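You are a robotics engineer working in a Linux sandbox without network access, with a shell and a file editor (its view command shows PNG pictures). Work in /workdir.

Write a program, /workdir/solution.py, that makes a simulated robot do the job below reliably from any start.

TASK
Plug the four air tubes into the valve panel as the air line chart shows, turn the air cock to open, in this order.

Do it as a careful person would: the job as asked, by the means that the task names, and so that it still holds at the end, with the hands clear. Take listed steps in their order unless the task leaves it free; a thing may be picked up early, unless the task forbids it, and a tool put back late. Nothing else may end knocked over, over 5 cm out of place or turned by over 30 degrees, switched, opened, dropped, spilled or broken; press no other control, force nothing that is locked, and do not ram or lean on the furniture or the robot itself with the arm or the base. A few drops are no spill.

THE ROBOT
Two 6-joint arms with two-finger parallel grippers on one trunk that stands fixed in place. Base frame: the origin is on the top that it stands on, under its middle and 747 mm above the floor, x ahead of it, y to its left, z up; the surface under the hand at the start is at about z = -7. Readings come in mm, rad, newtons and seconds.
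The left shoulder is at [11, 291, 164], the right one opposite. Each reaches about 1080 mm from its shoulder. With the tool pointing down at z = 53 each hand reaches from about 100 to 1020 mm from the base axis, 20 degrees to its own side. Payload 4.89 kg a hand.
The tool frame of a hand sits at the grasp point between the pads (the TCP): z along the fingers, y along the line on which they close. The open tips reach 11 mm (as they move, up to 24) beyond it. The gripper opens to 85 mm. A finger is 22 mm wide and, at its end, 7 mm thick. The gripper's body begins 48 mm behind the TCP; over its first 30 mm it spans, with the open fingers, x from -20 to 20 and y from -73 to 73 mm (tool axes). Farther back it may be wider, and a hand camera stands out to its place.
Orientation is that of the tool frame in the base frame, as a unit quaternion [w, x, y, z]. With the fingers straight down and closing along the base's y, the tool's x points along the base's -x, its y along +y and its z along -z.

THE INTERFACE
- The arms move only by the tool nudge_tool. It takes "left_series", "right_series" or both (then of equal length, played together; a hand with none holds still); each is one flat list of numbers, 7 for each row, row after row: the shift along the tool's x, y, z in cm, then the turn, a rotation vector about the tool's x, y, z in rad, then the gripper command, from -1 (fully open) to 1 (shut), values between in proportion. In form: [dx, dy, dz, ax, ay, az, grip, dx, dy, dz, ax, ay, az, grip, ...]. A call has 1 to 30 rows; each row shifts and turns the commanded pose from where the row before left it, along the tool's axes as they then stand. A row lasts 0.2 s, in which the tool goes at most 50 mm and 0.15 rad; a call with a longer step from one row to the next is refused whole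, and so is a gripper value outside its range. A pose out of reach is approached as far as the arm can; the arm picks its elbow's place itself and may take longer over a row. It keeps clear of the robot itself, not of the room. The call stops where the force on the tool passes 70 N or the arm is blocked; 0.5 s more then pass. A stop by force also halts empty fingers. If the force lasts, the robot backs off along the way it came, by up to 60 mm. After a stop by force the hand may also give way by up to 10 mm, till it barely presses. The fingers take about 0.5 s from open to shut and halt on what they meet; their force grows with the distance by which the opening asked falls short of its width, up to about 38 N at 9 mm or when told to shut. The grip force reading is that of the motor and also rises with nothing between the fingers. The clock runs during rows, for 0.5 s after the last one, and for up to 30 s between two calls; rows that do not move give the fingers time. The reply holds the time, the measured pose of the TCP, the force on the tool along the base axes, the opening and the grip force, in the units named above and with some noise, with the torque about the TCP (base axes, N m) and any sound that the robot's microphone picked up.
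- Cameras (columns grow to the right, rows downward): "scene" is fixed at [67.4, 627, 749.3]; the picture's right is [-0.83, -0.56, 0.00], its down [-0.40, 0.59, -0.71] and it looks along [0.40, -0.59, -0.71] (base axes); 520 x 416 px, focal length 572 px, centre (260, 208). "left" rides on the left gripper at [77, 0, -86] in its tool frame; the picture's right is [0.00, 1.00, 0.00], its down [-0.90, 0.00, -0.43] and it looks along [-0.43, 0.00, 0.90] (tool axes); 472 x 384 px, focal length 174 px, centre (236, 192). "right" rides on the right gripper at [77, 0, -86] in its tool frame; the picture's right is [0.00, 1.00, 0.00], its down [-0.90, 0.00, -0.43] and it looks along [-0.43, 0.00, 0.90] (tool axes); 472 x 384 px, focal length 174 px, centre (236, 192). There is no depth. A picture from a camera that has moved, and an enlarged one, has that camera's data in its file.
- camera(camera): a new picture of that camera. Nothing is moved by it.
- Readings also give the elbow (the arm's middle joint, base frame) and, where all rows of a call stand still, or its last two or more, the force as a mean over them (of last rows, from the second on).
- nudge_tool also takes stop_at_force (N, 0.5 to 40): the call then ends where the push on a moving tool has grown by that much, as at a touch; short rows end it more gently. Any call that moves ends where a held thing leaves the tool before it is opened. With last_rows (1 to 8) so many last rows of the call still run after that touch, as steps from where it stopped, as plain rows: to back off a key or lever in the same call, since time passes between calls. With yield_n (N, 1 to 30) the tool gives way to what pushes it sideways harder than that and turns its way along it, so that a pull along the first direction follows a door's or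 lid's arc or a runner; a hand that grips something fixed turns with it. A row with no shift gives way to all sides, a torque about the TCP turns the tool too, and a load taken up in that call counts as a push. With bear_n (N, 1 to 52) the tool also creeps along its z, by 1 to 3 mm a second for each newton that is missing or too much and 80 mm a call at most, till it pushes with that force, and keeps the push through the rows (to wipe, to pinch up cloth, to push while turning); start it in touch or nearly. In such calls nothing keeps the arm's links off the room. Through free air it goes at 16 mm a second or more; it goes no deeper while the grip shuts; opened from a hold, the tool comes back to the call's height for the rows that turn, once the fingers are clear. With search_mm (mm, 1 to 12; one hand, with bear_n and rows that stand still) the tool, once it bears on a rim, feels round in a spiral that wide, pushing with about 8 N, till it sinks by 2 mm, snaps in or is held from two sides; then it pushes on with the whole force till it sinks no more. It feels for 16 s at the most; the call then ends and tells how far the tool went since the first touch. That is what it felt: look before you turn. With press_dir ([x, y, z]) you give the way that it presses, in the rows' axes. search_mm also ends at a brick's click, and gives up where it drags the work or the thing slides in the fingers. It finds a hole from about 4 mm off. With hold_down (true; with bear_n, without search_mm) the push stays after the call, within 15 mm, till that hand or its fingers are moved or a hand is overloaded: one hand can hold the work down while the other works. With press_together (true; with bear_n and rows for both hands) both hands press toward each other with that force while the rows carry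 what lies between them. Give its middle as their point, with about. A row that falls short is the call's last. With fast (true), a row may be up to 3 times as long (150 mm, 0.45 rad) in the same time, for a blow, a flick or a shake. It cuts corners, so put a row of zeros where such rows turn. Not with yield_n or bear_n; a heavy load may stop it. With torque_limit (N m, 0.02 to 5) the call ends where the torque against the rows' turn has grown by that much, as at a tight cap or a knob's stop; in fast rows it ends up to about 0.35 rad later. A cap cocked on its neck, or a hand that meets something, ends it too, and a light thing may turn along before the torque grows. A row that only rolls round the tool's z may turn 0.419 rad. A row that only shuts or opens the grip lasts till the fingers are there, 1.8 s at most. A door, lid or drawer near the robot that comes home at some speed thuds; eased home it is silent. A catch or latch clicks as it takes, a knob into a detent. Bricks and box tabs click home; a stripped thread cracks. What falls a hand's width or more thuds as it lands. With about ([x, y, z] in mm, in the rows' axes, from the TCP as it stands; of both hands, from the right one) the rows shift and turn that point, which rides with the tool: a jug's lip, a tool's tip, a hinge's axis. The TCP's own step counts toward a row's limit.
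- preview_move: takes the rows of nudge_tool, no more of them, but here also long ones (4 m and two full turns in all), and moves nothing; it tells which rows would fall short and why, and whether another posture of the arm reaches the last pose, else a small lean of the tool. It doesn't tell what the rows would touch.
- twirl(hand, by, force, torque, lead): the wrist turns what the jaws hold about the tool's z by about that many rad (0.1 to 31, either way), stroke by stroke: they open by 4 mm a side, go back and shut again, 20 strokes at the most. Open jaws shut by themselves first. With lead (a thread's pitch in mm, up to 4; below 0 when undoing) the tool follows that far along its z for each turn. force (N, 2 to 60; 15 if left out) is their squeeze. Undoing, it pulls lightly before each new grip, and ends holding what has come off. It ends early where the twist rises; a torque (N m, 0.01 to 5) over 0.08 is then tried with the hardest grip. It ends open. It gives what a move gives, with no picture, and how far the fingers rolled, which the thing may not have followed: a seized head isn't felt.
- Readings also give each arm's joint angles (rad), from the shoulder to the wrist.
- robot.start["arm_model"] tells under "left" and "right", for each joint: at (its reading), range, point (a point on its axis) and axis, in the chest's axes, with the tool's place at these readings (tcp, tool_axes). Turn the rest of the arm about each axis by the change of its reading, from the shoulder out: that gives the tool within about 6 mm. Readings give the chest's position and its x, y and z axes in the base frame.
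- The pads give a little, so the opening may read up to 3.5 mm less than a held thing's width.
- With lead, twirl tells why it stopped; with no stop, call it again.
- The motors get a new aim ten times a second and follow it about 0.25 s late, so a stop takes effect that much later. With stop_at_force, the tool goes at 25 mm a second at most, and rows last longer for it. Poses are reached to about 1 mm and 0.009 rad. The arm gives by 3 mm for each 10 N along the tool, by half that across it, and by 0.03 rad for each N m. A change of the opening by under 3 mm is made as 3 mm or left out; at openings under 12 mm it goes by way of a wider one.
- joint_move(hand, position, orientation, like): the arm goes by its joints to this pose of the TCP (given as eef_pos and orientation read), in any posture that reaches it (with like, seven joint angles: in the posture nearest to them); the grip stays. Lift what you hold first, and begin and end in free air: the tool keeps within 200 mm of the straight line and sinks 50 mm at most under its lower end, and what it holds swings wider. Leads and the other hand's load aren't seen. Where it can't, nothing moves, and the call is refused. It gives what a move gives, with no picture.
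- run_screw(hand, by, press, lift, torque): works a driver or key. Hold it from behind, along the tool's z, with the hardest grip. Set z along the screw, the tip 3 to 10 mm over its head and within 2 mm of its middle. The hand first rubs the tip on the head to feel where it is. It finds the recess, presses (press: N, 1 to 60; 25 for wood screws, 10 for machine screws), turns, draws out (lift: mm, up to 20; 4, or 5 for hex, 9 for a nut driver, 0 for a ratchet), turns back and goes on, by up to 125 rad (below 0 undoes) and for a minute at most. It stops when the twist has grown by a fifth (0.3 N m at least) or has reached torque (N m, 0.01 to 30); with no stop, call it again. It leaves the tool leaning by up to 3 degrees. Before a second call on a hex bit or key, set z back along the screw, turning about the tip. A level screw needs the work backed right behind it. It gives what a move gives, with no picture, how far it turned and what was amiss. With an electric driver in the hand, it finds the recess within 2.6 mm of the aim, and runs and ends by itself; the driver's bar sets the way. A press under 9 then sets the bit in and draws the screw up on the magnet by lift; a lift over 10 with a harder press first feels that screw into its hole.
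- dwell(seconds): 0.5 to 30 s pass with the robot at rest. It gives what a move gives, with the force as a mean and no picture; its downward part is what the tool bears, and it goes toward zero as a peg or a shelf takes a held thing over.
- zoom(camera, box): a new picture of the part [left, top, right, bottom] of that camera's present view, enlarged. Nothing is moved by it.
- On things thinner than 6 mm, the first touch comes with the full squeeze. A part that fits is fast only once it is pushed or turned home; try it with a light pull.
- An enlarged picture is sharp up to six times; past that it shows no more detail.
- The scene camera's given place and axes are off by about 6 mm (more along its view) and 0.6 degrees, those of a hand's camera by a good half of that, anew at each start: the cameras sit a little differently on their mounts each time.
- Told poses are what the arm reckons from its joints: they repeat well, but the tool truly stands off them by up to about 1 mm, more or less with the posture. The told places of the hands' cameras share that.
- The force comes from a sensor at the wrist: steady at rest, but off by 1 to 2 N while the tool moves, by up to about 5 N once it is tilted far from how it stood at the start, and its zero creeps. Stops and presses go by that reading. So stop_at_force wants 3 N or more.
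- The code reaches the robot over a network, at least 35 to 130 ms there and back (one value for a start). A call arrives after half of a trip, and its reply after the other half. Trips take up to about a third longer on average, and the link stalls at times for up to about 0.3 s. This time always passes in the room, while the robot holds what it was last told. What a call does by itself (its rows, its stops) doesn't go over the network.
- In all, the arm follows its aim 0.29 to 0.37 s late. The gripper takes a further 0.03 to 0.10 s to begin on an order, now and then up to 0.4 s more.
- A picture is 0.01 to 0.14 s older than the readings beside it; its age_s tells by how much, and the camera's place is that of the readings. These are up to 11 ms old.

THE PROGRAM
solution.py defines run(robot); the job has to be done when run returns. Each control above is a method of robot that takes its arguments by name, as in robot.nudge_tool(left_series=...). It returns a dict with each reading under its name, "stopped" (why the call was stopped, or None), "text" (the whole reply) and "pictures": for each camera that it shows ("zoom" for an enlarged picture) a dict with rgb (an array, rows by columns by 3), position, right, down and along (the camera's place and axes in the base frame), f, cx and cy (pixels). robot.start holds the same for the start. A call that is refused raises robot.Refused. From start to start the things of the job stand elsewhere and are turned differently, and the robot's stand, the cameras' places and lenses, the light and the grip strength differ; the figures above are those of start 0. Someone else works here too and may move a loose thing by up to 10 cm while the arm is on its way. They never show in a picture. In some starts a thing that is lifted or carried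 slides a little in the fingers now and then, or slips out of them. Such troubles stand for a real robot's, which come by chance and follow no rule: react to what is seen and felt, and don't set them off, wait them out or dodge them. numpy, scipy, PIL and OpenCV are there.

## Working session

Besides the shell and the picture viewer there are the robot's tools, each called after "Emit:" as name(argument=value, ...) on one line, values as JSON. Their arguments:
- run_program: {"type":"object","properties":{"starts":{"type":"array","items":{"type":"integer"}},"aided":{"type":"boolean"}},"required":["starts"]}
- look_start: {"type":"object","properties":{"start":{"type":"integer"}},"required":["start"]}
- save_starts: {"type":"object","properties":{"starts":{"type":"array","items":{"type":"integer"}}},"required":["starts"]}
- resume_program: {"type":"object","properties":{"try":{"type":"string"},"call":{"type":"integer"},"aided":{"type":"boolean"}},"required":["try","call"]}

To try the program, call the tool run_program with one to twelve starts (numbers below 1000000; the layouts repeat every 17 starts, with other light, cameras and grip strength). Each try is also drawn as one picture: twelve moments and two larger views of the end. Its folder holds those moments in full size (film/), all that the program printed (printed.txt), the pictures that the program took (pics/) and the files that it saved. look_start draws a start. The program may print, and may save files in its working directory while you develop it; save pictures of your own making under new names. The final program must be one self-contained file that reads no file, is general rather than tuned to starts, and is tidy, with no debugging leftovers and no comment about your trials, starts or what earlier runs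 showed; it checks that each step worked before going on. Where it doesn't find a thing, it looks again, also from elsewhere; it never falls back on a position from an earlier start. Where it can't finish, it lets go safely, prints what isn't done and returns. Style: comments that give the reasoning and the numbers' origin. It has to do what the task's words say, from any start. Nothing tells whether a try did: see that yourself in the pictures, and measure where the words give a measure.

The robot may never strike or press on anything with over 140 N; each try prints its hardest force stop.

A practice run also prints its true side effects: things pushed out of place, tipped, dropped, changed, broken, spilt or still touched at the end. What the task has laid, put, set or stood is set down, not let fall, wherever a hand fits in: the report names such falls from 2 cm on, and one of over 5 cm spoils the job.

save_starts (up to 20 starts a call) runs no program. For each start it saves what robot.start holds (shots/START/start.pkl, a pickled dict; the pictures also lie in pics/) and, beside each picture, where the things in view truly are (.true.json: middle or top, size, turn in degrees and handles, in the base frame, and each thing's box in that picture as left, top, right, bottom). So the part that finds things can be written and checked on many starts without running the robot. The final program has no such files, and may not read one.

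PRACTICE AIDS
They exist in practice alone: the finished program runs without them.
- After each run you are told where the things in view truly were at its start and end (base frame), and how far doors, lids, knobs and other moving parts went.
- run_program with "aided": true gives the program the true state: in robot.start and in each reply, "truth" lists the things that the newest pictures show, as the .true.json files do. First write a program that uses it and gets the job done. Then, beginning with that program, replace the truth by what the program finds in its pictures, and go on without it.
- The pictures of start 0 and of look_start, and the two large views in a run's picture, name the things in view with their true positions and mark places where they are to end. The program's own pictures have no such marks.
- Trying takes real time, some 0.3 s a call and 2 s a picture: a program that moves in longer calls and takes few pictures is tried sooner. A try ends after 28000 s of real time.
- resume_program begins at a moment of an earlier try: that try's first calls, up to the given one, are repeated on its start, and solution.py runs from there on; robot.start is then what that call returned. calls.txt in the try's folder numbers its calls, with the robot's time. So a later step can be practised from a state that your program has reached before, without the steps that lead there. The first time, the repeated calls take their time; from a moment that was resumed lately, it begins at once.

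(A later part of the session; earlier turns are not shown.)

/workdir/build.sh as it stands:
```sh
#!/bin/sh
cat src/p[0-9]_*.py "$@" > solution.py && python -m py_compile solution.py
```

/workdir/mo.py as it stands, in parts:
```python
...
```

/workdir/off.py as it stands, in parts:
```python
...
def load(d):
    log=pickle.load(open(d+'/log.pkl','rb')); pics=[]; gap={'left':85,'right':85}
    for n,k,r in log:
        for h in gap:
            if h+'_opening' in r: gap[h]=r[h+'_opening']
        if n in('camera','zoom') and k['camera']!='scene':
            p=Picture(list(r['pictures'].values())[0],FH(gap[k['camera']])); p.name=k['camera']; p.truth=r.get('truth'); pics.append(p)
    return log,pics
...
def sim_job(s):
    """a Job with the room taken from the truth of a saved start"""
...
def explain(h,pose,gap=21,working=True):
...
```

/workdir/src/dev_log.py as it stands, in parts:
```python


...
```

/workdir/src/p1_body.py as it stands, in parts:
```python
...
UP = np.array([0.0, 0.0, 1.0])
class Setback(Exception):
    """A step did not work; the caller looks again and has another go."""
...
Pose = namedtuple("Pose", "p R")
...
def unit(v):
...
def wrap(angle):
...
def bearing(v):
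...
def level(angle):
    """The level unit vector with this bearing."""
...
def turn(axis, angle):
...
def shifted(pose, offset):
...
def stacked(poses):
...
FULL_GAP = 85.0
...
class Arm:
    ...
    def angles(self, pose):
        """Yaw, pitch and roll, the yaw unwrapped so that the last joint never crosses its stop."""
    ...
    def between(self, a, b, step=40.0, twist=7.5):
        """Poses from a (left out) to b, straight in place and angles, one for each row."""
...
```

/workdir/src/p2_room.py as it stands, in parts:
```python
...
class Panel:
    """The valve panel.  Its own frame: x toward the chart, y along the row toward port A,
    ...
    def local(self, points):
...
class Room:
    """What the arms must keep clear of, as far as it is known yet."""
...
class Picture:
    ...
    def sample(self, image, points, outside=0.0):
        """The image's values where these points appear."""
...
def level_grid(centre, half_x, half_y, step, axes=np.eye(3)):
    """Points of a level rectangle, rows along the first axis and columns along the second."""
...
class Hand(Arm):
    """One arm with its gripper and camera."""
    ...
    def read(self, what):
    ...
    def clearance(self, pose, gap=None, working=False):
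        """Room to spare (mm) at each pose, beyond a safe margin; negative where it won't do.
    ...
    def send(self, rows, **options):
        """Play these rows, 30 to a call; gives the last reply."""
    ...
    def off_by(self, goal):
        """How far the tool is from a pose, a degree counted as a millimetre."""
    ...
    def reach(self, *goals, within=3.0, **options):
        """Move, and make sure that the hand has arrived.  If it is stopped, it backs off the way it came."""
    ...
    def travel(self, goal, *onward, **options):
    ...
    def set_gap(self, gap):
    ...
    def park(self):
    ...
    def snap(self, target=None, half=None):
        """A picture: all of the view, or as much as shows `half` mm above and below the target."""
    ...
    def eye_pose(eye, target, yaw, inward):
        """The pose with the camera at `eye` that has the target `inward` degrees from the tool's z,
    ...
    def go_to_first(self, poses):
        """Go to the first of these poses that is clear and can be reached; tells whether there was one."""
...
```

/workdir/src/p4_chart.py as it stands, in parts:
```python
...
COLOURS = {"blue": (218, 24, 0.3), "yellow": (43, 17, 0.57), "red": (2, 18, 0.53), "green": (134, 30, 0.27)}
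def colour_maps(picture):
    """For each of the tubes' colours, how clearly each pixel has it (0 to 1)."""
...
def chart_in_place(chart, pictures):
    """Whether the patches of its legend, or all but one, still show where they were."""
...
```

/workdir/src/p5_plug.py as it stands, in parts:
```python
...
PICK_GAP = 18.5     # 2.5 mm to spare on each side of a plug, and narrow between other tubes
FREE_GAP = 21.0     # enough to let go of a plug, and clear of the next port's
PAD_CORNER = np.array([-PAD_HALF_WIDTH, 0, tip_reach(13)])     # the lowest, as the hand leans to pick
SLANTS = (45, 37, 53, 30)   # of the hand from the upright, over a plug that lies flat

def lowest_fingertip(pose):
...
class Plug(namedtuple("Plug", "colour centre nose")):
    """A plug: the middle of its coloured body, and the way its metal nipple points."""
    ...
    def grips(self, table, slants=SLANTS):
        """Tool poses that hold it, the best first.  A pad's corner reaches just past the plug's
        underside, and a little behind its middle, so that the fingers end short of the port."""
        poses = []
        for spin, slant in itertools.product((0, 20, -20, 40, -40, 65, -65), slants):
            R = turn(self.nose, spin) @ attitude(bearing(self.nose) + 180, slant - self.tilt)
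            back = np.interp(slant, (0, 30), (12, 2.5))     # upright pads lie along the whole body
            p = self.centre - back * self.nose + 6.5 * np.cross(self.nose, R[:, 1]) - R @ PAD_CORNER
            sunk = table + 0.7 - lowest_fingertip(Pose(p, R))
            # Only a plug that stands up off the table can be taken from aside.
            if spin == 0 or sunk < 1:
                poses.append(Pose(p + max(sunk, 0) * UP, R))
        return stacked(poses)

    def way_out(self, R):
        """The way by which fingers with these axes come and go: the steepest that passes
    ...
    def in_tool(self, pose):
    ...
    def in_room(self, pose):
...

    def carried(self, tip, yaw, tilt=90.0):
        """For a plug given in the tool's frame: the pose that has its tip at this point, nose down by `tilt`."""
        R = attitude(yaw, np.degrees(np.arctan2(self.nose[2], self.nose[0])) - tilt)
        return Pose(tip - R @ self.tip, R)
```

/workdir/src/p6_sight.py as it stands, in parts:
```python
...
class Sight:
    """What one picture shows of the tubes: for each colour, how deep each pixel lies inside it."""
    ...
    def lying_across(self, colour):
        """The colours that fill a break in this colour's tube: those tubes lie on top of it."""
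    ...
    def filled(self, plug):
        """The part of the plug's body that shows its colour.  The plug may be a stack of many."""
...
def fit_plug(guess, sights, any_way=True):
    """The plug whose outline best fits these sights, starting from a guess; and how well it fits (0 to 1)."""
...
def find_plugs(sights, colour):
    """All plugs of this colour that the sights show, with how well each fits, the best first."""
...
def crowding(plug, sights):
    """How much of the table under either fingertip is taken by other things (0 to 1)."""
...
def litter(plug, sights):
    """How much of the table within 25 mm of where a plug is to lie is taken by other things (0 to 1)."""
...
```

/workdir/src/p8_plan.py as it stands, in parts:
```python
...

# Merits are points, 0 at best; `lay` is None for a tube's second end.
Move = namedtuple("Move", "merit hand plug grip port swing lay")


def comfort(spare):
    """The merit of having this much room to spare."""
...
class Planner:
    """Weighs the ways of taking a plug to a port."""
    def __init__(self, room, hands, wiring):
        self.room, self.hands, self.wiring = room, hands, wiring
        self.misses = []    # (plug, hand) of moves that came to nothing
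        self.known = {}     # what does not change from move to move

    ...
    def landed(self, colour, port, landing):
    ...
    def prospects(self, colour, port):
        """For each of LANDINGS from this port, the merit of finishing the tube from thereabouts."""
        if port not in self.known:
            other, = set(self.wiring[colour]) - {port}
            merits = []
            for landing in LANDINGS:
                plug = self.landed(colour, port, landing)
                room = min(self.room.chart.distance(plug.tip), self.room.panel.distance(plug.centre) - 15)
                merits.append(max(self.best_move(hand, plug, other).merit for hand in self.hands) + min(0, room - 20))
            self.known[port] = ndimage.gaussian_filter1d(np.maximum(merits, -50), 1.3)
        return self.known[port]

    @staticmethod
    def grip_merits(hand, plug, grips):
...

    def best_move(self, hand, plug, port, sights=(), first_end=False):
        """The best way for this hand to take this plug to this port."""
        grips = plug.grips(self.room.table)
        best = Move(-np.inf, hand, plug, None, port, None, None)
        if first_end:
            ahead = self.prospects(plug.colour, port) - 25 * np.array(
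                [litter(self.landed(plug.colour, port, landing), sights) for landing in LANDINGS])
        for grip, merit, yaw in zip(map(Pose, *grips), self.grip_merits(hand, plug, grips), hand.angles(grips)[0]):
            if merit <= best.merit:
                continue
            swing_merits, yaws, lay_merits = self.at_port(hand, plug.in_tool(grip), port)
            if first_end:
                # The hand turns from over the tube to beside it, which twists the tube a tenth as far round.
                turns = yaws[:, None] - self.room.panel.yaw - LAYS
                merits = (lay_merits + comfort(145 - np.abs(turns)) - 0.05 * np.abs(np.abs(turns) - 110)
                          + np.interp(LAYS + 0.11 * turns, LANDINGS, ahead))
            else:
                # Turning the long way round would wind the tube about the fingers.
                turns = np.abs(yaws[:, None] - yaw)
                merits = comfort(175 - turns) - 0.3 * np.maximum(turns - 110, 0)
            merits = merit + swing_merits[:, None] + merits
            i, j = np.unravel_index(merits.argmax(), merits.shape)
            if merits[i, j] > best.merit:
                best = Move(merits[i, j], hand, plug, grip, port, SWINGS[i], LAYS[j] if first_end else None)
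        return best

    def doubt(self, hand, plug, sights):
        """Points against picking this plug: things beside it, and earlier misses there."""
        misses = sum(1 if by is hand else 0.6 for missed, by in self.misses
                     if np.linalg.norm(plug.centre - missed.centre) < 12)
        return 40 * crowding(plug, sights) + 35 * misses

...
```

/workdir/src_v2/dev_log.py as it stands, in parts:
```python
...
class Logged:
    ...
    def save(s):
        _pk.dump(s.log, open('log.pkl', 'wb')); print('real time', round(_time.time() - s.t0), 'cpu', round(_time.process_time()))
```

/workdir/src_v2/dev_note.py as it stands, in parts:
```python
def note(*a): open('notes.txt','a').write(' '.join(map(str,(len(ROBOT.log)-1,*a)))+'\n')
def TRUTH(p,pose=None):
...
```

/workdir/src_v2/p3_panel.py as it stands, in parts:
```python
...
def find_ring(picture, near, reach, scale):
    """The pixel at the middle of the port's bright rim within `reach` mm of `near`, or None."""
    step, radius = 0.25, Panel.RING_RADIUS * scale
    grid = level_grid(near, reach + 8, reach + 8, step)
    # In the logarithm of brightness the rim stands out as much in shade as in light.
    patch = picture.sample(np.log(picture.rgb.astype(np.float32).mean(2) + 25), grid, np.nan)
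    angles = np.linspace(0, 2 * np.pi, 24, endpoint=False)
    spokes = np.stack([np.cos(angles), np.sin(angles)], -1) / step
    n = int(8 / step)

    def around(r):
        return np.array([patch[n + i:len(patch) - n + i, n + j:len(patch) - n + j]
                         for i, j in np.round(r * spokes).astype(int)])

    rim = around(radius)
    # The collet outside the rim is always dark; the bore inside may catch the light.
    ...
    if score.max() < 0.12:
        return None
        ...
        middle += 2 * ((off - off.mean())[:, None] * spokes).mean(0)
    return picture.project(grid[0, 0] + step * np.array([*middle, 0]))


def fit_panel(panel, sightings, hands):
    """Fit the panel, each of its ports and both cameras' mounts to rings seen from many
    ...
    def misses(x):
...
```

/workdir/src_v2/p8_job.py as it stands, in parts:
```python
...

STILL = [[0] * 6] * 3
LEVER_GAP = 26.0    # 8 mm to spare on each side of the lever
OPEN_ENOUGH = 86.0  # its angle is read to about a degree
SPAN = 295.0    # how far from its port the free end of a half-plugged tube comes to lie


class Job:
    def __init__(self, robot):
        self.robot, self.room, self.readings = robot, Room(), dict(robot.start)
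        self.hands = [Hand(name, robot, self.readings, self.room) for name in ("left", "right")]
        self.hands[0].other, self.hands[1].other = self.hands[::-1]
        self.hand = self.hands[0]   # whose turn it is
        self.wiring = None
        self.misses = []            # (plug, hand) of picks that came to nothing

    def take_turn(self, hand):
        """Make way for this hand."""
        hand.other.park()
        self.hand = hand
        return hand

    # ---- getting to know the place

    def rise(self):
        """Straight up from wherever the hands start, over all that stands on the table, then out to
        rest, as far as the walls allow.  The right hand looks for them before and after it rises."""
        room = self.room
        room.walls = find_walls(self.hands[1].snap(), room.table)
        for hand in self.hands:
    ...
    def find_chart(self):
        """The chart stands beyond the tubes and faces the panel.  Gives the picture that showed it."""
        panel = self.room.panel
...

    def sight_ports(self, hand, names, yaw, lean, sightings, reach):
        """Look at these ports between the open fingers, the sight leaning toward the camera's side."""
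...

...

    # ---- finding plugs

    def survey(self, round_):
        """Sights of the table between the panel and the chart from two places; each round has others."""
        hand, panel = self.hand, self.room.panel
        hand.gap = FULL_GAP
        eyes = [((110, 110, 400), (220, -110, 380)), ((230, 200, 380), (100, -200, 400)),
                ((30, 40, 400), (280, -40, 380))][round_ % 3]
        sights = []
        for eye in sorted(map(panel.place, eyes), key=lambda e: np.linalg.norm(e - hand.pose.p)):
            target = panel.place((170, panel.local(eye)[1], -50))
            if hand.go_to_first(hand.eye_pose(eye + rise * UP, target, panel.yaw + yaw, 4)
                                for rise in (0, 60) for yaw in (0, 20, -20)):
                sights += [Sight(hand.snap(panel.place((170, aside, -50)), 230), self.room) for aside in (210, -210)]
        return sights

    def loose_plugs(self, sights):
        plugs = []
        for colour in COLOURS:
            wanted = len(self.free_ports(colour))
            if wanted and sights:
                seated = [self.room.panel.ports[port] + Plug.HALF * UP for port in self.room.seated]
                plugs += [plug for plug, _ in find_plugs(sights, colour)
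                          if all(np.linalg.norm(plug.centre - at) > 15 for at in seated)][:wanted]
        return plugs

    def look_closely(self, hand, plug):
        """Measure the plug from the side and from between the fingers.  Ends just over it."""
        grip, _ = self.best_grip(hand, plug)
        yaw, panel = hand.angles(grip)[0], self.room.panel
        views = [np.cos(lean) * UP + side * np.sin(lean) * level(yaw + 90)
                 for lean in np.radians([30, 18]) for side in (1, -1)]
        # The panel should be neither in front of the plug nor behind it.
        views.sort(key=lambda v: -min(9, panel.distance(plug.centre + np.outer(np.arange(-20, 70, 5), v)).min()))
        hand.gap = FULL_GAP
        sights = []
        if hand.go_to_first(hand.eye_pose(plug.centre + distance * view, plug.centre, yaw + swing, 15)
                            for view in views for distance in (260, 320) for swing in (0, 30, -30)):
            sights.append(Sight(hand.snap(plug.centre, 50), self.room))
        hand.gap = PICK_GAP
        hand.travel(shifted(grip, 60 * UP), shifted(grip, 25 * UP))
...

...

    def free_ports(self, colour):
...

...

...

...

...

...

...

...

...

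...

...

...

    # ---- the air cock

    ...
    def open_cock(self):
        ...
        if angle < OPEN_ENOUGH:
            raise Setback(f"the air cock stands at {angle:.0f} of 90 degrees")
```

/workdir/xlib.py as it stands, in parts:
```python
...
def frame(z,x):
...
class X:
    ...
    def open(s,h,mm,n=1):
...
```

```bash
cd /workdir && cat > t_x.py <<'E'
from off import *
for s,c in ((16,'red'),(15,'blue'),(11,'red'),(11,'yellow'),(1,'green')):
  job,plugs=sim_job(s); room=job.room
  for p in plugs:
    if p.colour==c:
        g=p.grips(room.table)
        print(s,c,room.panel.local(p.centre).round(),round(wrap(bearing(p.nose)-room.panel.yaw)),round(p.tilt),[[explain(h,q,PICK_GAP) for q in list(map(Pose,*g))[:4]] for h in job.hands])
E
python t_x.py; python mo.py v/a.png 2 1.6 shots/16/pics/000_scene.png shots/16/pics/000_left.png
```

```text
16 red [ 78. 107. -45.] 92 0 [['low35:-16', 'low35:-8', 'low35:-22', 'low35:0'], ['low35:-16', 'low35:-8', 'low35:-22', 'low35:0']]
16 red [  89. -290.  -45.] -88 0 [['low45:-16', 'low45:-12', 'low17:-17', 'low45:-9'], ['low45:-16', 'low45:-12', 'low45:-12', 'low45:-9']]
15 blue [ 94. 249. -45.] 79 0 [['low36:5', 'low36:14', 'low36:-1', 'j3:18'], ['oth0_25:4', 'oth0_25:5', 'low17:-27', 'oth0_24:3']]
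15 blue [ 107. -140.  -45.] -62 0 [['j6:-25', 'j6:-25', 'j6:-25', 'j6:-25'], ['low22:2', 'low46:14', 'low22:-11', 'low45:20']]
11 red [145. 201. -46.] 92 0 [['low35:31', 'low35:36', 'low45:26', 'low35:39'], ['oth0_25:-26', 'oth0_25:-45', 'oth0_25:-6', 'oth0_25:-60']]
11 red [ 218. -189.  -46.] -76 0 [['j6:-15', 'j6:-15', 'j6:-16', 'j6:-15'], ['fore25:21', 'low35:36', 'fore25:6', 'low35:39']]
11 yellow [212.  89. -46.] 73 3 [['low35:33', 'low35:37', 'low35:28', 'low35:40'], ['low35:33', 'low35:37', 'low17:19', 'low35:40']]
11 yellow [ 192. -300.  -46.] -78 0 [['j6:-25', 'j6:-25', 'j6:-25', 'j6:-25'], ['low35:31', 'low35:36', 'fore25:23', 'low35:39']]
1 green [275. 240. -46.] 117 -3 [['chart21:-8', 'chart46:7', 'fix19:-31', 'chart46:17'], ['chart14:-46', 'chart14:-26', 'chart14:-68', 'chart14:-9']]
1 green [ 280. -151.  -46.] -104 0 [['fix36:-12', 'fix36:-7', 'chart36:-18', 'fix36:-3'], ['fix36:-12', 'fix36:-7', 'chart36:-18', 'fix36:-3']]
```

View /workdir/v/a.png

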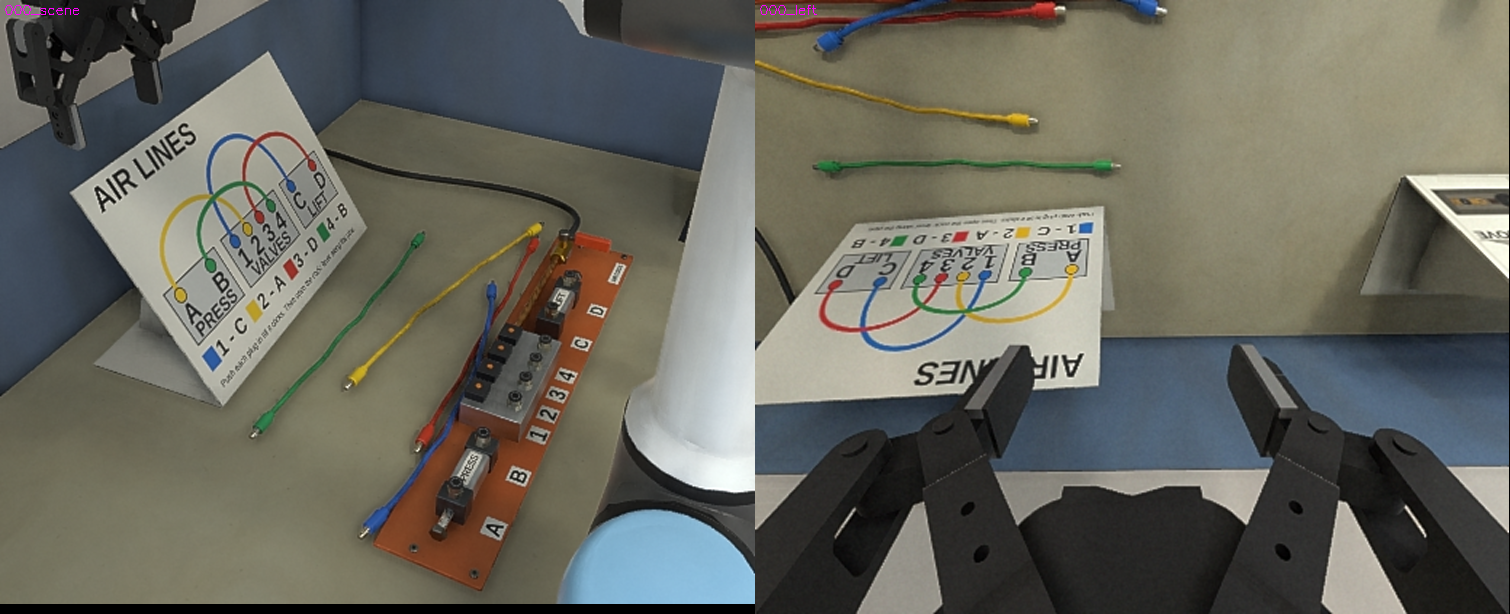

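```bash
cd /workdir && cat > ed.py <<'E'
def sub(f,a,b):
    import glob
    f,=glob.glob(f'/workdir/src/{f}*')
    s=open(f).read(); assert s.count(a)==1,(f,s.count(a),a); open(f,'w').write(s.replace(a,b))
def cut(f,a,b,new):
    "replace from marker a up to (not including) marker b (None: the end)"
    import glob
    f,=glob.glob(f'/workdir/src/{f}*')
    s=open(f).read(); assert s.count(a)==1,(f,s.count(a),a); i=s.index(a); j=len(s) if b is None else s.index(b,i+1); open(f,'w').write(s[:i]+new+s[j:])
E
python - <<'E'
from ed import *
sub('p5','SLANTS = (45, 37, 53, 30) ','SLANTS = (45, 37, 53, 30, 22) ')
sub('p5','back = np.interp(slant, (0, 30), (12, 2.5))     #','back = np.interp(slant, (0, 30, 45), (12, 8, 2.5))     #')
sub('p8','''# Merits are points, 0 at best; `lay` is None for a tube's second end.
Move = namedtuple("Move", "merit hand plug grip port swing lay")
''','''# A move takes a plug to a port, or else to a place where it lies better.  Merits are points, 0 at best.
Move = namedtuple("Move", "merit hand plug grip port swing lay place", defaults=[None] * 5)
''')
sub('p8',"self.misses = []    # (plug, hand) of moves that came to nothing","self.sights = []    # the latest of the table\n        self.misses = []    # moves that came to nothing")
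sub('p8','def best_move(self, hand, plug, port, sights=(), first_end=False):','def best_move(self, hand, plug, port, first_end):')
sub('p8','self.best_move(hand, plug, other).merit for hand in self.hands) + min','self.best_move(hand, plug, other, False).merit for hand in self.hands)\n                              + min')
sub('p8','''        return self.known[port]
''','''        return self.known[port] - 25 * np.array([litter(self.landed(colour, port, b), self.sights) for b in LANDINGS])
''')
sub('p8','''        best = Move(-np.inf, hand, plug, None, port, None, None)
        if first_end:
            ahead = self.prospects(plug.colour, port) - 25 * np.array(
                [litter(self.landed(plug.colour, port, landing), sights) for landing in LANDINGS])
''','''        best = Move(-np.inf, hand, plug)
        ahead = self.prospects(plug.colour, port) if first_end else None
''')
cut('p8','    def doubt(',None,'''    def plug_ins(self, plug):
        """The best move of each hand to each of this plug's free ports."""
        ports, crowded = self.free_ports(plug.colour), 40 * crowding(plug, self.sights)
        moves = [self.best_move(hand, plug, port, len(ports) == 2) for hand in self.hands for port in ports]
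        return [move._replace(merit=move.merit - crowded) for move in moves]

    def best_shift(self, hand, plug, place):
        """The best way for this hand to move this plug to a place.  Any grip will do for that."""
        p, R = plug.grips(self.room.table, (15, 0, 30, -15, 45, -30))
        grips = Pose(np.concatenate([p, p]), np.concatenate([R, R * [-1, -1, 1]]))
        goals = plug.moved(grips, place)
        merits = (self.grip_merits(hand, plug, grips)
                  + comfort(np.min([hand.clearance(shifted(goals, z * UP), PICK_GAP, True) for z in (5, 60)], 0))
                  + comfort(185 - np.abs(hand.angles(goals)[0] - hand.angles(grips)[0])))
        best = merits.argmax()
        return Move(merits[best], hand, plug, Pose(grips.p[best], grips.R[best]), place=place)

    def shifts(self, plug):
        """Moves that bring an awkward plug round its tube's port, or else aside."""
        anchor = self.anchor(plug.colour)
        if anchor:
            places = zip((self.landed(plug.colour, anchor, b) for b in LANDINGS), self.prospects(plug.colour, anchor))
        else:
            foot, way = np.array([*plug.centre[:2], self.room.table + Plug.RADIUS]), bearing(plug.nose)
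            places = [Plug(plug.colour, foot + 250 * (level(way + a) - level(way)), level(way + a))
                      for a in (-50, -30, -15, 15, 30, 50)]
            places = [(place, max(move.merit for move in self.plug_ins(place))) for place in places]
        cost, moves = 22 + 15 * crowding(plug, self.sights), []
        for (place, merit), hand in itertools.product(places, self.hands):
            distance = np.linalg.norm(place.centre - plug.centre)
            if merit > -30 and distance > 50:
                move = self.best_shift(hand, plug, place)
                moves.append(move._replace(merit=move.merit + merit - cost - 0.02 * distance))
        return moves

    def again(self, move, plug):
        """The same move for the plug as it has been seen from close by."""
        if move.place:
            return self.best_shift(move.hand, plug, move.place)
        return self.best_move(move.hand, plug, move.port, move.lay is not None)

    def doubt(self, move):
        """Points against a move that is like one that has failed."""
        return sum((35 if miss.hand is move.hand else 20) * (1 if bool(miss.port) == bool(move.port) else 0.3)
                   for miss in self.misses if np.linalg.norm(miss.plug.centre - move.plug.centre) < 12)

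    def next_move(self, plugs, sights):
        """The best way to go on, or None."""
        self.sights = sights
        loose = {colour for colour in COLOURS if not self.anchor(colour)}
        # A tube is finished before the next is laid over it; one that lies on top would be carried along.
        order = {colour: -45 * len(loose & set().union(*(s.lying_across(colour) for s in sights)))
                 if colour in loose else 60 for colour in COLOURS}
        best = (-np.inf, None)
        for plug in plugs:
            moves = self.plug_ins(plug)
            if max(move.merit - self.doubt(move) for move in moves) < -22:
                moves += self.shifts(plug)
            for move in moves:
                merit = move.merit - self.doubt(move) + order[plug.colour]
                best = max(best, (merit, move), key=lambda option: option[0])
        return best[1]
''')
sub('p5','''    def carried(''','''    def moved(self, grip, place):
        """The pose that takes the plug, held with this grip, to that place by a level turn."""
        about = turn(UP, bearing(place.nose) - bearing(self.nose))
        return Pose(place.centre + (grip.p - self.centre) @ about.T, about @ grip.R)

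    def carried(''')
cut('p9','STILL = ','    def take_turn','''STILL = [[0] * 6] * 3
LEVER_GAP = 26.0    # 8 mm to spare on each side of the lever
OPEN_ENOUGH = 86.0  # its angle is read to about a degree


class Job:
    def __init__(self, robot):
        self.robot, self.room, self.readings = robot, Room(), dict(robot.start)
        self.hands = [Hand(name, robot, self.readings, self.room) for name in ("left", "right")]
        self.hands[0].other, self.hands[1].other = self.hands[::-1]
        self.hand = self.hands[0]   # whose turn it is
        self.wiring = self.planner = None
        self.failures = 0           # of the step at hand, in a row
        self.trail = []             # the poses by which a held plug has left the table
        self.cock_open = False

    def persist(self, step, tries):
        """Do a step; after a setback let go and begin it anew."""
        for self.failures in range(tries):
            try:
                return step()
            except (Setback, self.robot.Refused) as setback:
                note("SETBACK", setback)
                self.let_go()
                if self.failures == tries - 1:
                    raise Setback(setback) from None

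''')
cut('p9','    # ---- finding plugs','    # ---- the air cock','''    # ---- finding plugs

    def survey(self):
        """Sights of the table between the panel and the chart from two places; after a setback, from others."""
        hand, panel = self.hand, self.room.panel
        hand.gap = FULL_GAP
        ahead, eyes = [(170, ((110, 110, 400), (220, -110, 380))), (130, ((230, 200, 380), (100, -200, 400))),
                       (60, ((30, 40, 400), (280, -40, 380)))][self.failures % 3]
        pictures = []
        for eye in sorted(map(panel.place, eyes), key=lambda e: np.linalg.norm(e - hand.pose.p)):
            target = panel.place((170, panel.local(eye)[1], -50))
            if hand.go_to_first(hand.eye_pose(eye + rise * UP, target, panel.yaw + yaw, 4)
                                for rise in (0, 60) for yaw in (0, 20, -20)):
                pictures += [hand.snap(panel.place((ahead, aside, -50)), 400 - ahead) for aside in (210, -210)]
        if not pictures:
            self.take_turn(hand.other)
            raise Setback("no hand can get over the tubes")
        if not chart_in_place(self.room.chart, pictures):
            note("NOTE chart not in place")
            self.find_chart()
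        return [Sight(picture, self.room) for picture in pictures]

    def loose_plugs(self, sights):
        plugs = []
        seated = [self.room.panel.ports[port] + Plug.HALF * UP for port in self.room.seated]
        for colour in COLOURS:
            wanted = len(self.planner.free_ports(colour))
            if wanted:
                plugs += [plug for plug, _ in find_plugs(sights, colour)
                          if all(np.linalg.norm(plug.centre - at) > 15 for at in seated)][:wanted]
        return plugs

    def look_closely(self, move):
        """Measure the plug from the side and from between the fingers.  Ends just over it."""
        hand, plug, grip = move.hand, move.plug, move.grip
        yaw, panel, out = hand.angles(grip)[0], self.room.panel, plug.way_out(grip.R)
        views = [np.cos(lean) * UP + side * np.sin(lean) * level(yaw + 90)
                 for lean in np.radians([30, 18]) for side in (1, -1)]
        # The panel should be neither in front of the plug nor behind it.
        views.sort(key=lambda v: -min(9, panel.distance(plug.centre + np.outer(np.arange(-20, 70, 5), v)).min()))
        hand.gap = FULL_GAP
        sights = []
        if hand.go_to_first(hand.eye_pose(plug.centre + distance * view, plug.centre, yaw + swing, 15)
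                            for view in views for distance in (260, 320) for swing in (0, 30, -30)):
            sights.append(Sight(hand.snap(plug.centre, 50), self.room))
        hand.gap = PICK_GAP
        hand.travel(shifted(grip, 60 * out), shifted(grip, 25 * out))
        sights.append(Sight(hand.snap(plug.centre, 42), self.room))
        found, fit = fit_plug(plug, sights, any_way=False)
        if fit < 0.85:
            found, fit = max([(found, fit)] + find_plugs(sights, plug.colour), key=lambda f: f[1])
        note("close", round(fit, 2), (found.centre - plug.centre).round(1), round(crowding(found, sights), 2), TRUTH(found))
        if fit < 0.72 or sights[-1].filled(found) < 0.7:
            raise Setback(f"the {plug.colour} plug is not where it was seen")
        return found

    # ---- plugging in

    def pick(self, move):
        """Shut the fingers on the plug; gives it in the tool's frame."""
        hand, plug, grip = move.hand, move.plug, move.grip
        out = plug.way_out(grip.R)
        over = shifted(grip, 16 * out)
        if hand.off_by(over) > 20:
            hand.reach(shifted(hand.pose, 25 * UP), shifted(grip, 50 * out), step=20)
        hand.reach(over, step=10, twist=4, within=0.8)
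        # A plug that lies flat is taken as low as can be: down to the table, then just off it.
        flat = lowest_fingertip(grip) < self.room.table + 2
        for _ in range(3):
            touch = hand.move(shifted(grip, -5 * flat * out), step=2, stop_at_force=5)["stopped"]
            note("descent", bool(touch), flat, round((hand.pose.p - grip.p) @ out, 1))
            # To drag a plug aside, its upper half is enough.
            if not touch or (hand.pose.p - grip.p) @ out < (7.0 if move.place else 2.2):
                break
            # A finger stands on a tube beside the plug: opening sweeps that tube aside.
            hand.set_gap(PICK_GAP + 22)
            hand.reach(over, step=10)
            hand.set_gap(PICK_GAP)
        else:
            raise Setback(f"the fingers find no room beside the {plug.colour} plug")
        if touch or flat:
            hand.move(shifted(hand.pose, 1.2 * out) if touch else grip)
        self.trail = [hand.pose]
        held = plug.in_tool(hand.pose)
        hand.set_gap(0)
        return Plug(held.colour, held.centre * [1, 0, 1], unit(held.nose * [1, 0, 1]))    # the jaws centre it

    def check_hold(self):
        if not 11.5 < self.hand.opening < 15.5:
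            raise Setback(f"the {self.hand.name} hand holds no plug (opening {self.hand.opening} mm)")

    def lift(self):
        self.check_hold()
        self.hand.reach(shifted(self.hand.pose, 50 * UP), step=15)
        self.check_hold()
        self.trail.append(self.hand.pose)

    def hoist(self, held):
        """Raise a loose tube by the held end till it hangs free, moving over it so as not to drag it."""
        hand = self.hand
        tip, yaw = held.in_room(hand.pose).tip * [1, 1, 0], hand.angles(hand.pose)[0]
        if hand.go_to_first(held.carried(tip + back * level(yaw) + (self.room.table + z) * UP, yaw, 45)
                            for z in (350, 290) for back in (170, 90, 240, 0)):
            self.trail.append(hand.pose)

    def set_down(self, goal):
        """Lower what the hand holds, let go and rise."""
        hand = self.hand
        hand.move(goal, step=5, stop_at_force=5)
        hand.leash, self.trail = None, []
        hand.set_gap(PICK_GAP + 4)
        hand.move(shifted(hand.pose, 60 * UP), step=20)

    def shift(self, move):
        """Move the held plug to its better place: just over the table if that way is free."""
        hand = self.hand
        goal = move.plug.moved(hand.pose, move.place)
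        low = hand.between(hand.pose, shifted(goal, 20 * UP), 10)
        if hand.clearance(low, working=True).min() > 0 and self.room.panel.distance(low.p).min() > 10:
            hand.move(shifted(goal, 20 * UP), step=15)
        else:
            self.lift()
            hand.travel(shifted(goal, 50 * UP), step=25)
        self.set_down(goal)

    def push_home(self, held, seat):
        """Feel for the bore and push; tells whether the plug clicked in."""
        hand = self.hand
        # Push fits take up to 45 N, but much less keeps the plug from sliding in the fingers.
        for force, search in ((32, 6), (52, 2)):
            reply = hand.send(STILL, bear_n=force, search_mm=search, press_dir=held.nose.tolist())
            off = hand.pose.p - seat.p
            note("push", force, reply.get("heard"), reply.get(f"the {hand.name} tool went since the first touch"),
                 round(-off[2], 1), round(off @ unit(seat.R[:, 2] * [-1, -1, 0]), 1), round(off @ seat.R[:, 1], 1), (reply["stopped"] or "")[28:70])
            if "snap" in str(reply.get("heard")):
                return True
            if off[2] > -4:
                break
        return False

    def plug_in(self, move, held):
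        hand, port = self.hand, move.port
        self.lift()
        if move.lay is not None:
            self.hoist(held)
            high, low = self.planner.lay(held, port, move.lay)
            hand.travel(high, step=30)
            self.trail.append(high)
            hand.reach(low, step=25)
        seat, start = self.planner.seat(held, port, move.swing)
        hand.travel(start, step=25)
        self.check_hold()
        hand.reach(shifted(seat, 20 * UP), shifted(seat, 6 * UP), step=15, within=0.6)
        self.check_hold()
        self.trail += [start, shifted(seat, 20 * UP)]
        HOVER(hand, held)
        if not self.push_home(held, seat):
            raise Setback(f"the {held.colour} plug did not click into port {port}")
        self.room.seated[port] = held.colour
        hand.leash, self.trail = None, []
        hand.set_gap(FREE_GAP)
        pose = hand.pose
        hand.reach(shifted(pose, -30 * pose.R[:, 2]), start, step=20)

    def let_go(self):
        """After a setback: take what the hand holds back the way it came, or else straight down, and let go."""
        hand = self.hand
        if hand.gap == 0 and hand.opening > 3 and self.trail:
            try:
                for pose in self.trail[:0:-1]:
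                    hand.travel(pose, step=20, within=10)
                self.set_down(self.trail[0])
            except Setback:
                drop = stacked([shifted(hand.pose, -z * UP) for z in np.arange(0, hand.pose.p[2] - self.room.table, 5)])
                free = np.cumprod(hand.clearance(drop, working=True) > 0).sum()
                self.set_down(shifted(hand.pose, -5 * max(free - 1, 0) * UP))
        elif hand.gap < FULL_GAP:
            hand.leash, self.trail = None, []
            hand.set_gap(LEVER_GAP)
            if hand.pose.p[2] < 150:
                hand.move(shifted(hand.pose, 20 * UP - 40 * hand.pose.R[:, 2]), step=20)

    def connect_end(self):
        """Look the table over and plug in one end of a tube, moving it to a better place first if need be."""
        for _ in range(3):
            sights = self.survey()
            plugs = self.loose_plugs(sights)
            note("seen", [(p.colour[0], *self.room.panel.local(p.centre)[:2].round().astype(int).tolist(), round(p.tilt)) for p in plugs])
            move = self.planner.next_move(plugs, sights)
            if not move:
                raise Setback("no loose plug was found where a hand can take it")
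            NEXT(self, move)
            hand, anchor = self.take_turn(move.hand), self.planner.anchor(move.plug.colour)
            self.planner.misses.append(move)    # until it has worked
            move = self.planner.again(move, self.look_closely(move))
            if move.merit == -np.inf:
                raise Setback(f"no room for the {hand.name} hand at the {move.plug.colour} plug")
            held = self.pick(move)
            hand.leash = self.room.panel.ports.get(anchor)
            if move.port:
                self.plug_in(move, held)
                self.planner.misses.pop()
                return
            self.shift(move)
        raise Setback("the plugs stay where no hand can take them to their ports")

    def check_plugs(self):
        """See that each port has its plug.  Seen low from the chart's side, they stand clear of the orange plate."""
        hand, panel = self.hand, self.room.panel
        hand.gap = FULL_GAP
        unseen = dict(self.room.seated)
        for aside in (0, 70, -70):
            target = panel.place((0, aside, 11))
            if unseen and hand.go_to_first(hand.eye_pose(panel.place((230, aside, 170)), target, panel.yaw + yaw, inward)
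                                           for inward in (-5, 5) for yaw in (0, 25, -25)):
                picture = hand.snap(panel.place((0, 0, 11)), 200)
                maps = colour_maps(picture)
                for port, colour in list(unseen.items()):
                    body = level_grid(panel.ports[port] + 12 * UP, 7, 3, 1.0, np.column_stack([UP, panel.axes[:, 1]]))
                    note("check", port, picture.sample(maps[colour], body).mean().round(2))
                    if picture.sample(maps[colour], body).mean() > 0.5:
                        del unseen[port]
        for port in unseen:
            note("NOTE unseen", port)
            del self.room.seated[port]

    def connect_tubes(self):
        self.planner = Planner(self.room, self.hands, self.wiring)
        for _ in range(3):
            while len(self.room.seated) < len(Panel.PORTS):
                self.persist(self.connect_end, 8)
            self.persist(self.check_plugs, 2)
            if len(self.room.seated) == len(Panel.PORTS):
                return
        raise Setback("the plugs do not stay in")

''')
sub('p9','''            raise Setback(f"the air cock stands at {angle:.0f} of 90 degrees")
''','''            raise Setback(f"the air cock stands at {angle:.0f} of 90 degrees")
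        self.cock_open = True

    # ---- all of it

    def stand_clear(self):
        for hand in (self.hand, self.hand.other):
            hand.gap = FULL_GAP
            hand.park()

    def undone(self):
        empty = [port for port in Panel.PORTS if port not in self.room.seated]
        return [f"no tube is in port {', '.join(empty)}"] * bool(empty) + ["the air cock is not open"] * (not self.cock_open)


def run(robot):
    job = Job(robot)
    try:
        for step in (job.rise, job.find_panel, job.find_chart, job.measure_ports, job.find_chart):
            job.persist(step, 2)
        job.connect_tubes()
        job.persist(job.open_cock, 4)   # only now that no port is open to the air
    except Setback as setback:
        print(f"Stopped: {setback}. Not done: {'; '.join(job.undone())}.")
    try:
        job.persist(job.stand_clear, 3)
    except Setback as setback:
        print(f"The hands have not gone back to rest: {setback}.")
''')
sub('p9','''faces the panel.  Gives the picture that showed it."""''','''faces the panel."""''')
sub('p9','''                    return picture
''','''                    return
''')
E
cat >> src/dev_note.py <<'E'
def HOVER(hand,held): note("hover", TRUTH(held.in_room(hand.pose), hand.pose))
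LAST=[None]
def NEXT(job,m):
    a=job.planner.anchor(m.plug.colour); P=job.room.panel; extra=''
    if a:
        d=m.plug.centre-P.ports[a]; extra=f'landed r {np.hypot(*d[:2]):.0f} b {wrap(bearing(d)-P.yaw):.0f} (lay {LAST[0]}) nose {wrap(bearing(m.plug.nose)-P.yaw):.0f} tilt {m.plug.tilt:.0f} z {m.plug.centre[2]-job.room.table:.0f}'
    LAST[0]=m.lay
    note("next", m.plug.colour, round(m.merit), m.hand.name, m.port or '~', 'swing', m.swing, 'lay', m.lay, 'slant', round(np.degrees(np.arcsin(m.plug.nose@m.grip.R[:,2]))), extra)
E
cat > src/dev_aid.py <<'E'
_run=run
def run(robot):
    global ROBOT
    robot=ROBOT=Logged(robot)
    try: _run(robot)
    finally: robot.save()
E
python - <<'E'
import re
s=open('/workdir/src/dev_log.py').read()
s=s.replace("        _pk.dump(s.log, open('log.pkl', 'wb'));","""        for _,_,r in s.log:
            for p in r.get('pictures',{}).values():
                if p['rgb'].ndim==3: p['rgb']=cv2.imencode('.webp',p['rgb'],[cv2.IMWRITE_WEBP_QUALITY,101])[1].ravel()
        _pk.dump(s.log, open('log.pkl', 'wb'));""")
open('/workdir/src/dev_log.py','w').write(s)
s=open('/workdir/off.py').read()
s=s.replace("        for h in gap:\n","        for p in r.get('pictures',{}).values():\n            if p['rgb'].ndim==1: p['rgb']=cv2.imdecode(p['rgb'],1)\n        for h in gap:\n")
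s=s.replace("for n,k,r in log:","for i,(n,k,r) in enumerate(log):").replace("p.truth=r.get('truth');","p.truth=r.get('truth'); p.call=i;")
open('/workdir/off.py','w').write(s)
E
cat > t_plan.py <<'E'
from off import *
import off,time
off.litter=lambda *a:0; off.crowding=lambda *a:0
for s in map(int,sys.argv[1:] or range(17)):
    job,plugs=sim_job(s); room=job.room; t=time.time()
    for hand in job.hands:
        while hand.clearance(hand.rest) < 5 and abs(hand.rest.p[1]) > 200: hand.rest = hand.station = shifted(hand.rest, (0, -20 * hand.side, 0))
    P=Planner(room,job.hands,job.wiring); out=[]
    for c in COLOURS:
        x=P.next_move([p for p in plugs if p.colour==c],[])
        if not x: out.append(f'{c[0]} NONE({sum(p.colour==c for p in plugs)})'); continue
        out.append(f'{c[0]}{x.hand.name[0].upper()}{x.port} {x.merit:4.0f} sw {x.swing} lay {x.lay} {x.place and room.panel.local(x.place.centre).round()}')
    print(f'{s:2d} yaw {room.panel.yaw:4.0f}',' | '.join(out),round(time.time()-t,1))
    panel=room.panel
    print('   check',[[round(max(h.clearance(stacked([h.eye_pose(panel.place((230, aside, 170)), panel.place((0,aside,11)), panel.yaw + yaw, inward) for inward in (-5, 5) for yaw in (0, 25, -25)])))) for aside in (0,70,-70)] for h in job.hands])
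E
python t_plan.py 16 11 10 1 && python t_c2.py | head -1 && python -c "
import cv2,numpy as np,time
a=cv2.imread('/workdir/v/c1.png'); t=time.time(); e=cv2.imencode('.webp',a,[cv2.IMWRITE_WEBP_QUALITY,101])[1]; print(len(e),time.time()-t,(cv2.imdecode(e,1)==a).all())"
```

```text
16 yaw    1 bL1   -1 sw 25.0 lay -30.0 None | yR2   -2 sw -25.0 lay 45.0 None | rLNone  -25 sw None lay None [143. 101. -44.] | gR4   -2 sw -25.0 lay 30.0 None 5.8
   check [[13, 11, 16], [13, 11, 16]]
11 yaw   31 bLC   -2 sw 5.0 lay -60.0 None | yR2   -5 sw -25.0 lay 30.0 None | rL3   -2 sw 25.0 lay -30.0 None | gR4   -2 sw -25.0 lay 30.0 None 5.3
   check [[-8, -8, -8], [-8, -8, -8]]
10 yaw   12 bL1   -1 sw 25.0 lay -30.0 None | yLA  -10 sw -55.0 lay 0.0 None | rL3   -2 sw 25.0 lay -30.0 None | gR4   -2 sw -35.0 lay 30.0 None 4.9
   check [[22, 33, 14], [22, 33, 14]]
 1 yaw  -13 bL1   -1 sw 25.0 lay -30.0 None | yR2   -1 sw -25.0 lay 45.0 None | rL3   -2 sw 25.0 lay -30.0 None | gLB   -4 sw 35.0 lay -30.0 None 4.7
   check [[8, 10, 6], [8, 10, 6]]
runs/012_start9 (array([ 0.1, -0.2, -0.3]), -0.75) [0.0]
179444 0.07047557830810547 True
```

```bash
cd /workdir && python - <<'E'
from ed import *
cut('p9','    def check_plugs','    def connect_tubes','''    def check_plugs(self):
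        """See that each port still has its plug.  From low on the chart's side they show clear of the
        orange plate.  One that doesn't may be behind a tube: then see whether its port's bore is open."""
        hand, panel = self.hand, self.room.panel
        hand.gap = FULL_GAP
        unseen, target = dict(self.room.seated), panel.place((0, 0, 12))
        if hand.go_to_first(hand.eye_pose(panel.place((ahead, aside, 190)), target, panel.yaw + yaw, 0)
                            for ahead in (240, 210, 180) for aside in (0, 50, -50) for yaw in (0, 20, -20)):
            picture = hand.snap(target, 200)
            maps = colour_maps(picture)
            body = level_grid(12 * UP, 7, 3, 1.0, np.column_stack([UP, panel.axes[:, 1]]))
            note("check", {port: round(float(picture.sample(maps[colour], panel.ports[port] + body).mean()), 2) for port, colour in unseen.items()})
            unseen = [port for port, colour in unseen.items()
                      if picture.sample(maps[colour], panel.ports[port] + body).mean() < 0.5]
        for port in unseen:
            note("NOTE unseen", port)
            if self.sight_ports(hand, port, 0, -30, 1.5):
                del self.room.seated[port]

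''')
cut('p9','    def sight_ports','    # ---- finding plugs','''    def sight_ports(self, hand, names, yaw, lean, reach):
        """Look at these ports between the open fingers, the sight leaning toward the camera's
        side.  Gives (picture, port name, pixel) for each bore that shows within `reach` of its place."""
        panel = self.room.panel
        target = np.mean([panel.ports[name] for name in names], 0)
        poses = []
        for distance, swing, part in itertools.product((190, 220, 300), (0, 20, -20, 40, -40), (1, 0.5)):
            way = panel.yaw + yaw + swing
            sight = np.cos(np.radians(part * lean)) * UP - np.sin(np.radians(part * lean)) * level(way)
            poses.append(hand.eye_pose(target + distance * sight, target, way, 22))
        if not hand.go_to_first(poses):
            return []
        picture = hand.snap(target, 80)
        rings = [(picture, name, find_ring(picture, panel.ports[name], reach, panel.scale)) for name in names]
        return [ring for ring in rings if ring[2] is not None]

    def measure_ports(self):
        """Place the ports to a fraction of a mm.  A camera sits some mm off its told place, so
        each hand looks from several sides, which tells its mount apart from the ports' places."""
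        sightings, good = [], []

        def look(names, yaw, lean):
            sightings.extend(self.sight_ports(self.hand, names, self.hand.side * yaw, lean, 13))
            if sightings:
                self.room.panel, misses = fit_panel(self.room.panel, sightings, self.hands)
                good[:] = [(picture.hand, name) for (picture, name, _), miss in zip(sightings, misses) if miss < 1]
                note("ports", len(sightings), len(good), misses.max().round(2), misses.mean().round(2), self.room.panel.scale.round(3))

        for hand, cylinder in zip(self.hands, ("AB", "CD")):
            self.take_turn(hand)
            for view in (("1234", 50, 0), ("1234", -20, -18), ("1234", -95, 15), (cylinder, -130, 10), ("1234", -170, 35)):
                look(*view)
            for yaw, names in itertools.product((-60, 10, 80), ("1234", cylinder)):
                if any((hand, name) not in good for name in names):
                    look(names, yaw, 0)
        if len({name for _, name in good}) < len(Panel.PORTS):
            raise Setback("not all ports were seen")
        self.room.table = self.room.panel.origin[2] - Panel.MOUTH_HEIGHT * self.room.panel.scale

''')
E
./build.sh src/dev_log.py src/dev_note.py src/dev_aid.py
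```

```text
(no output)
```

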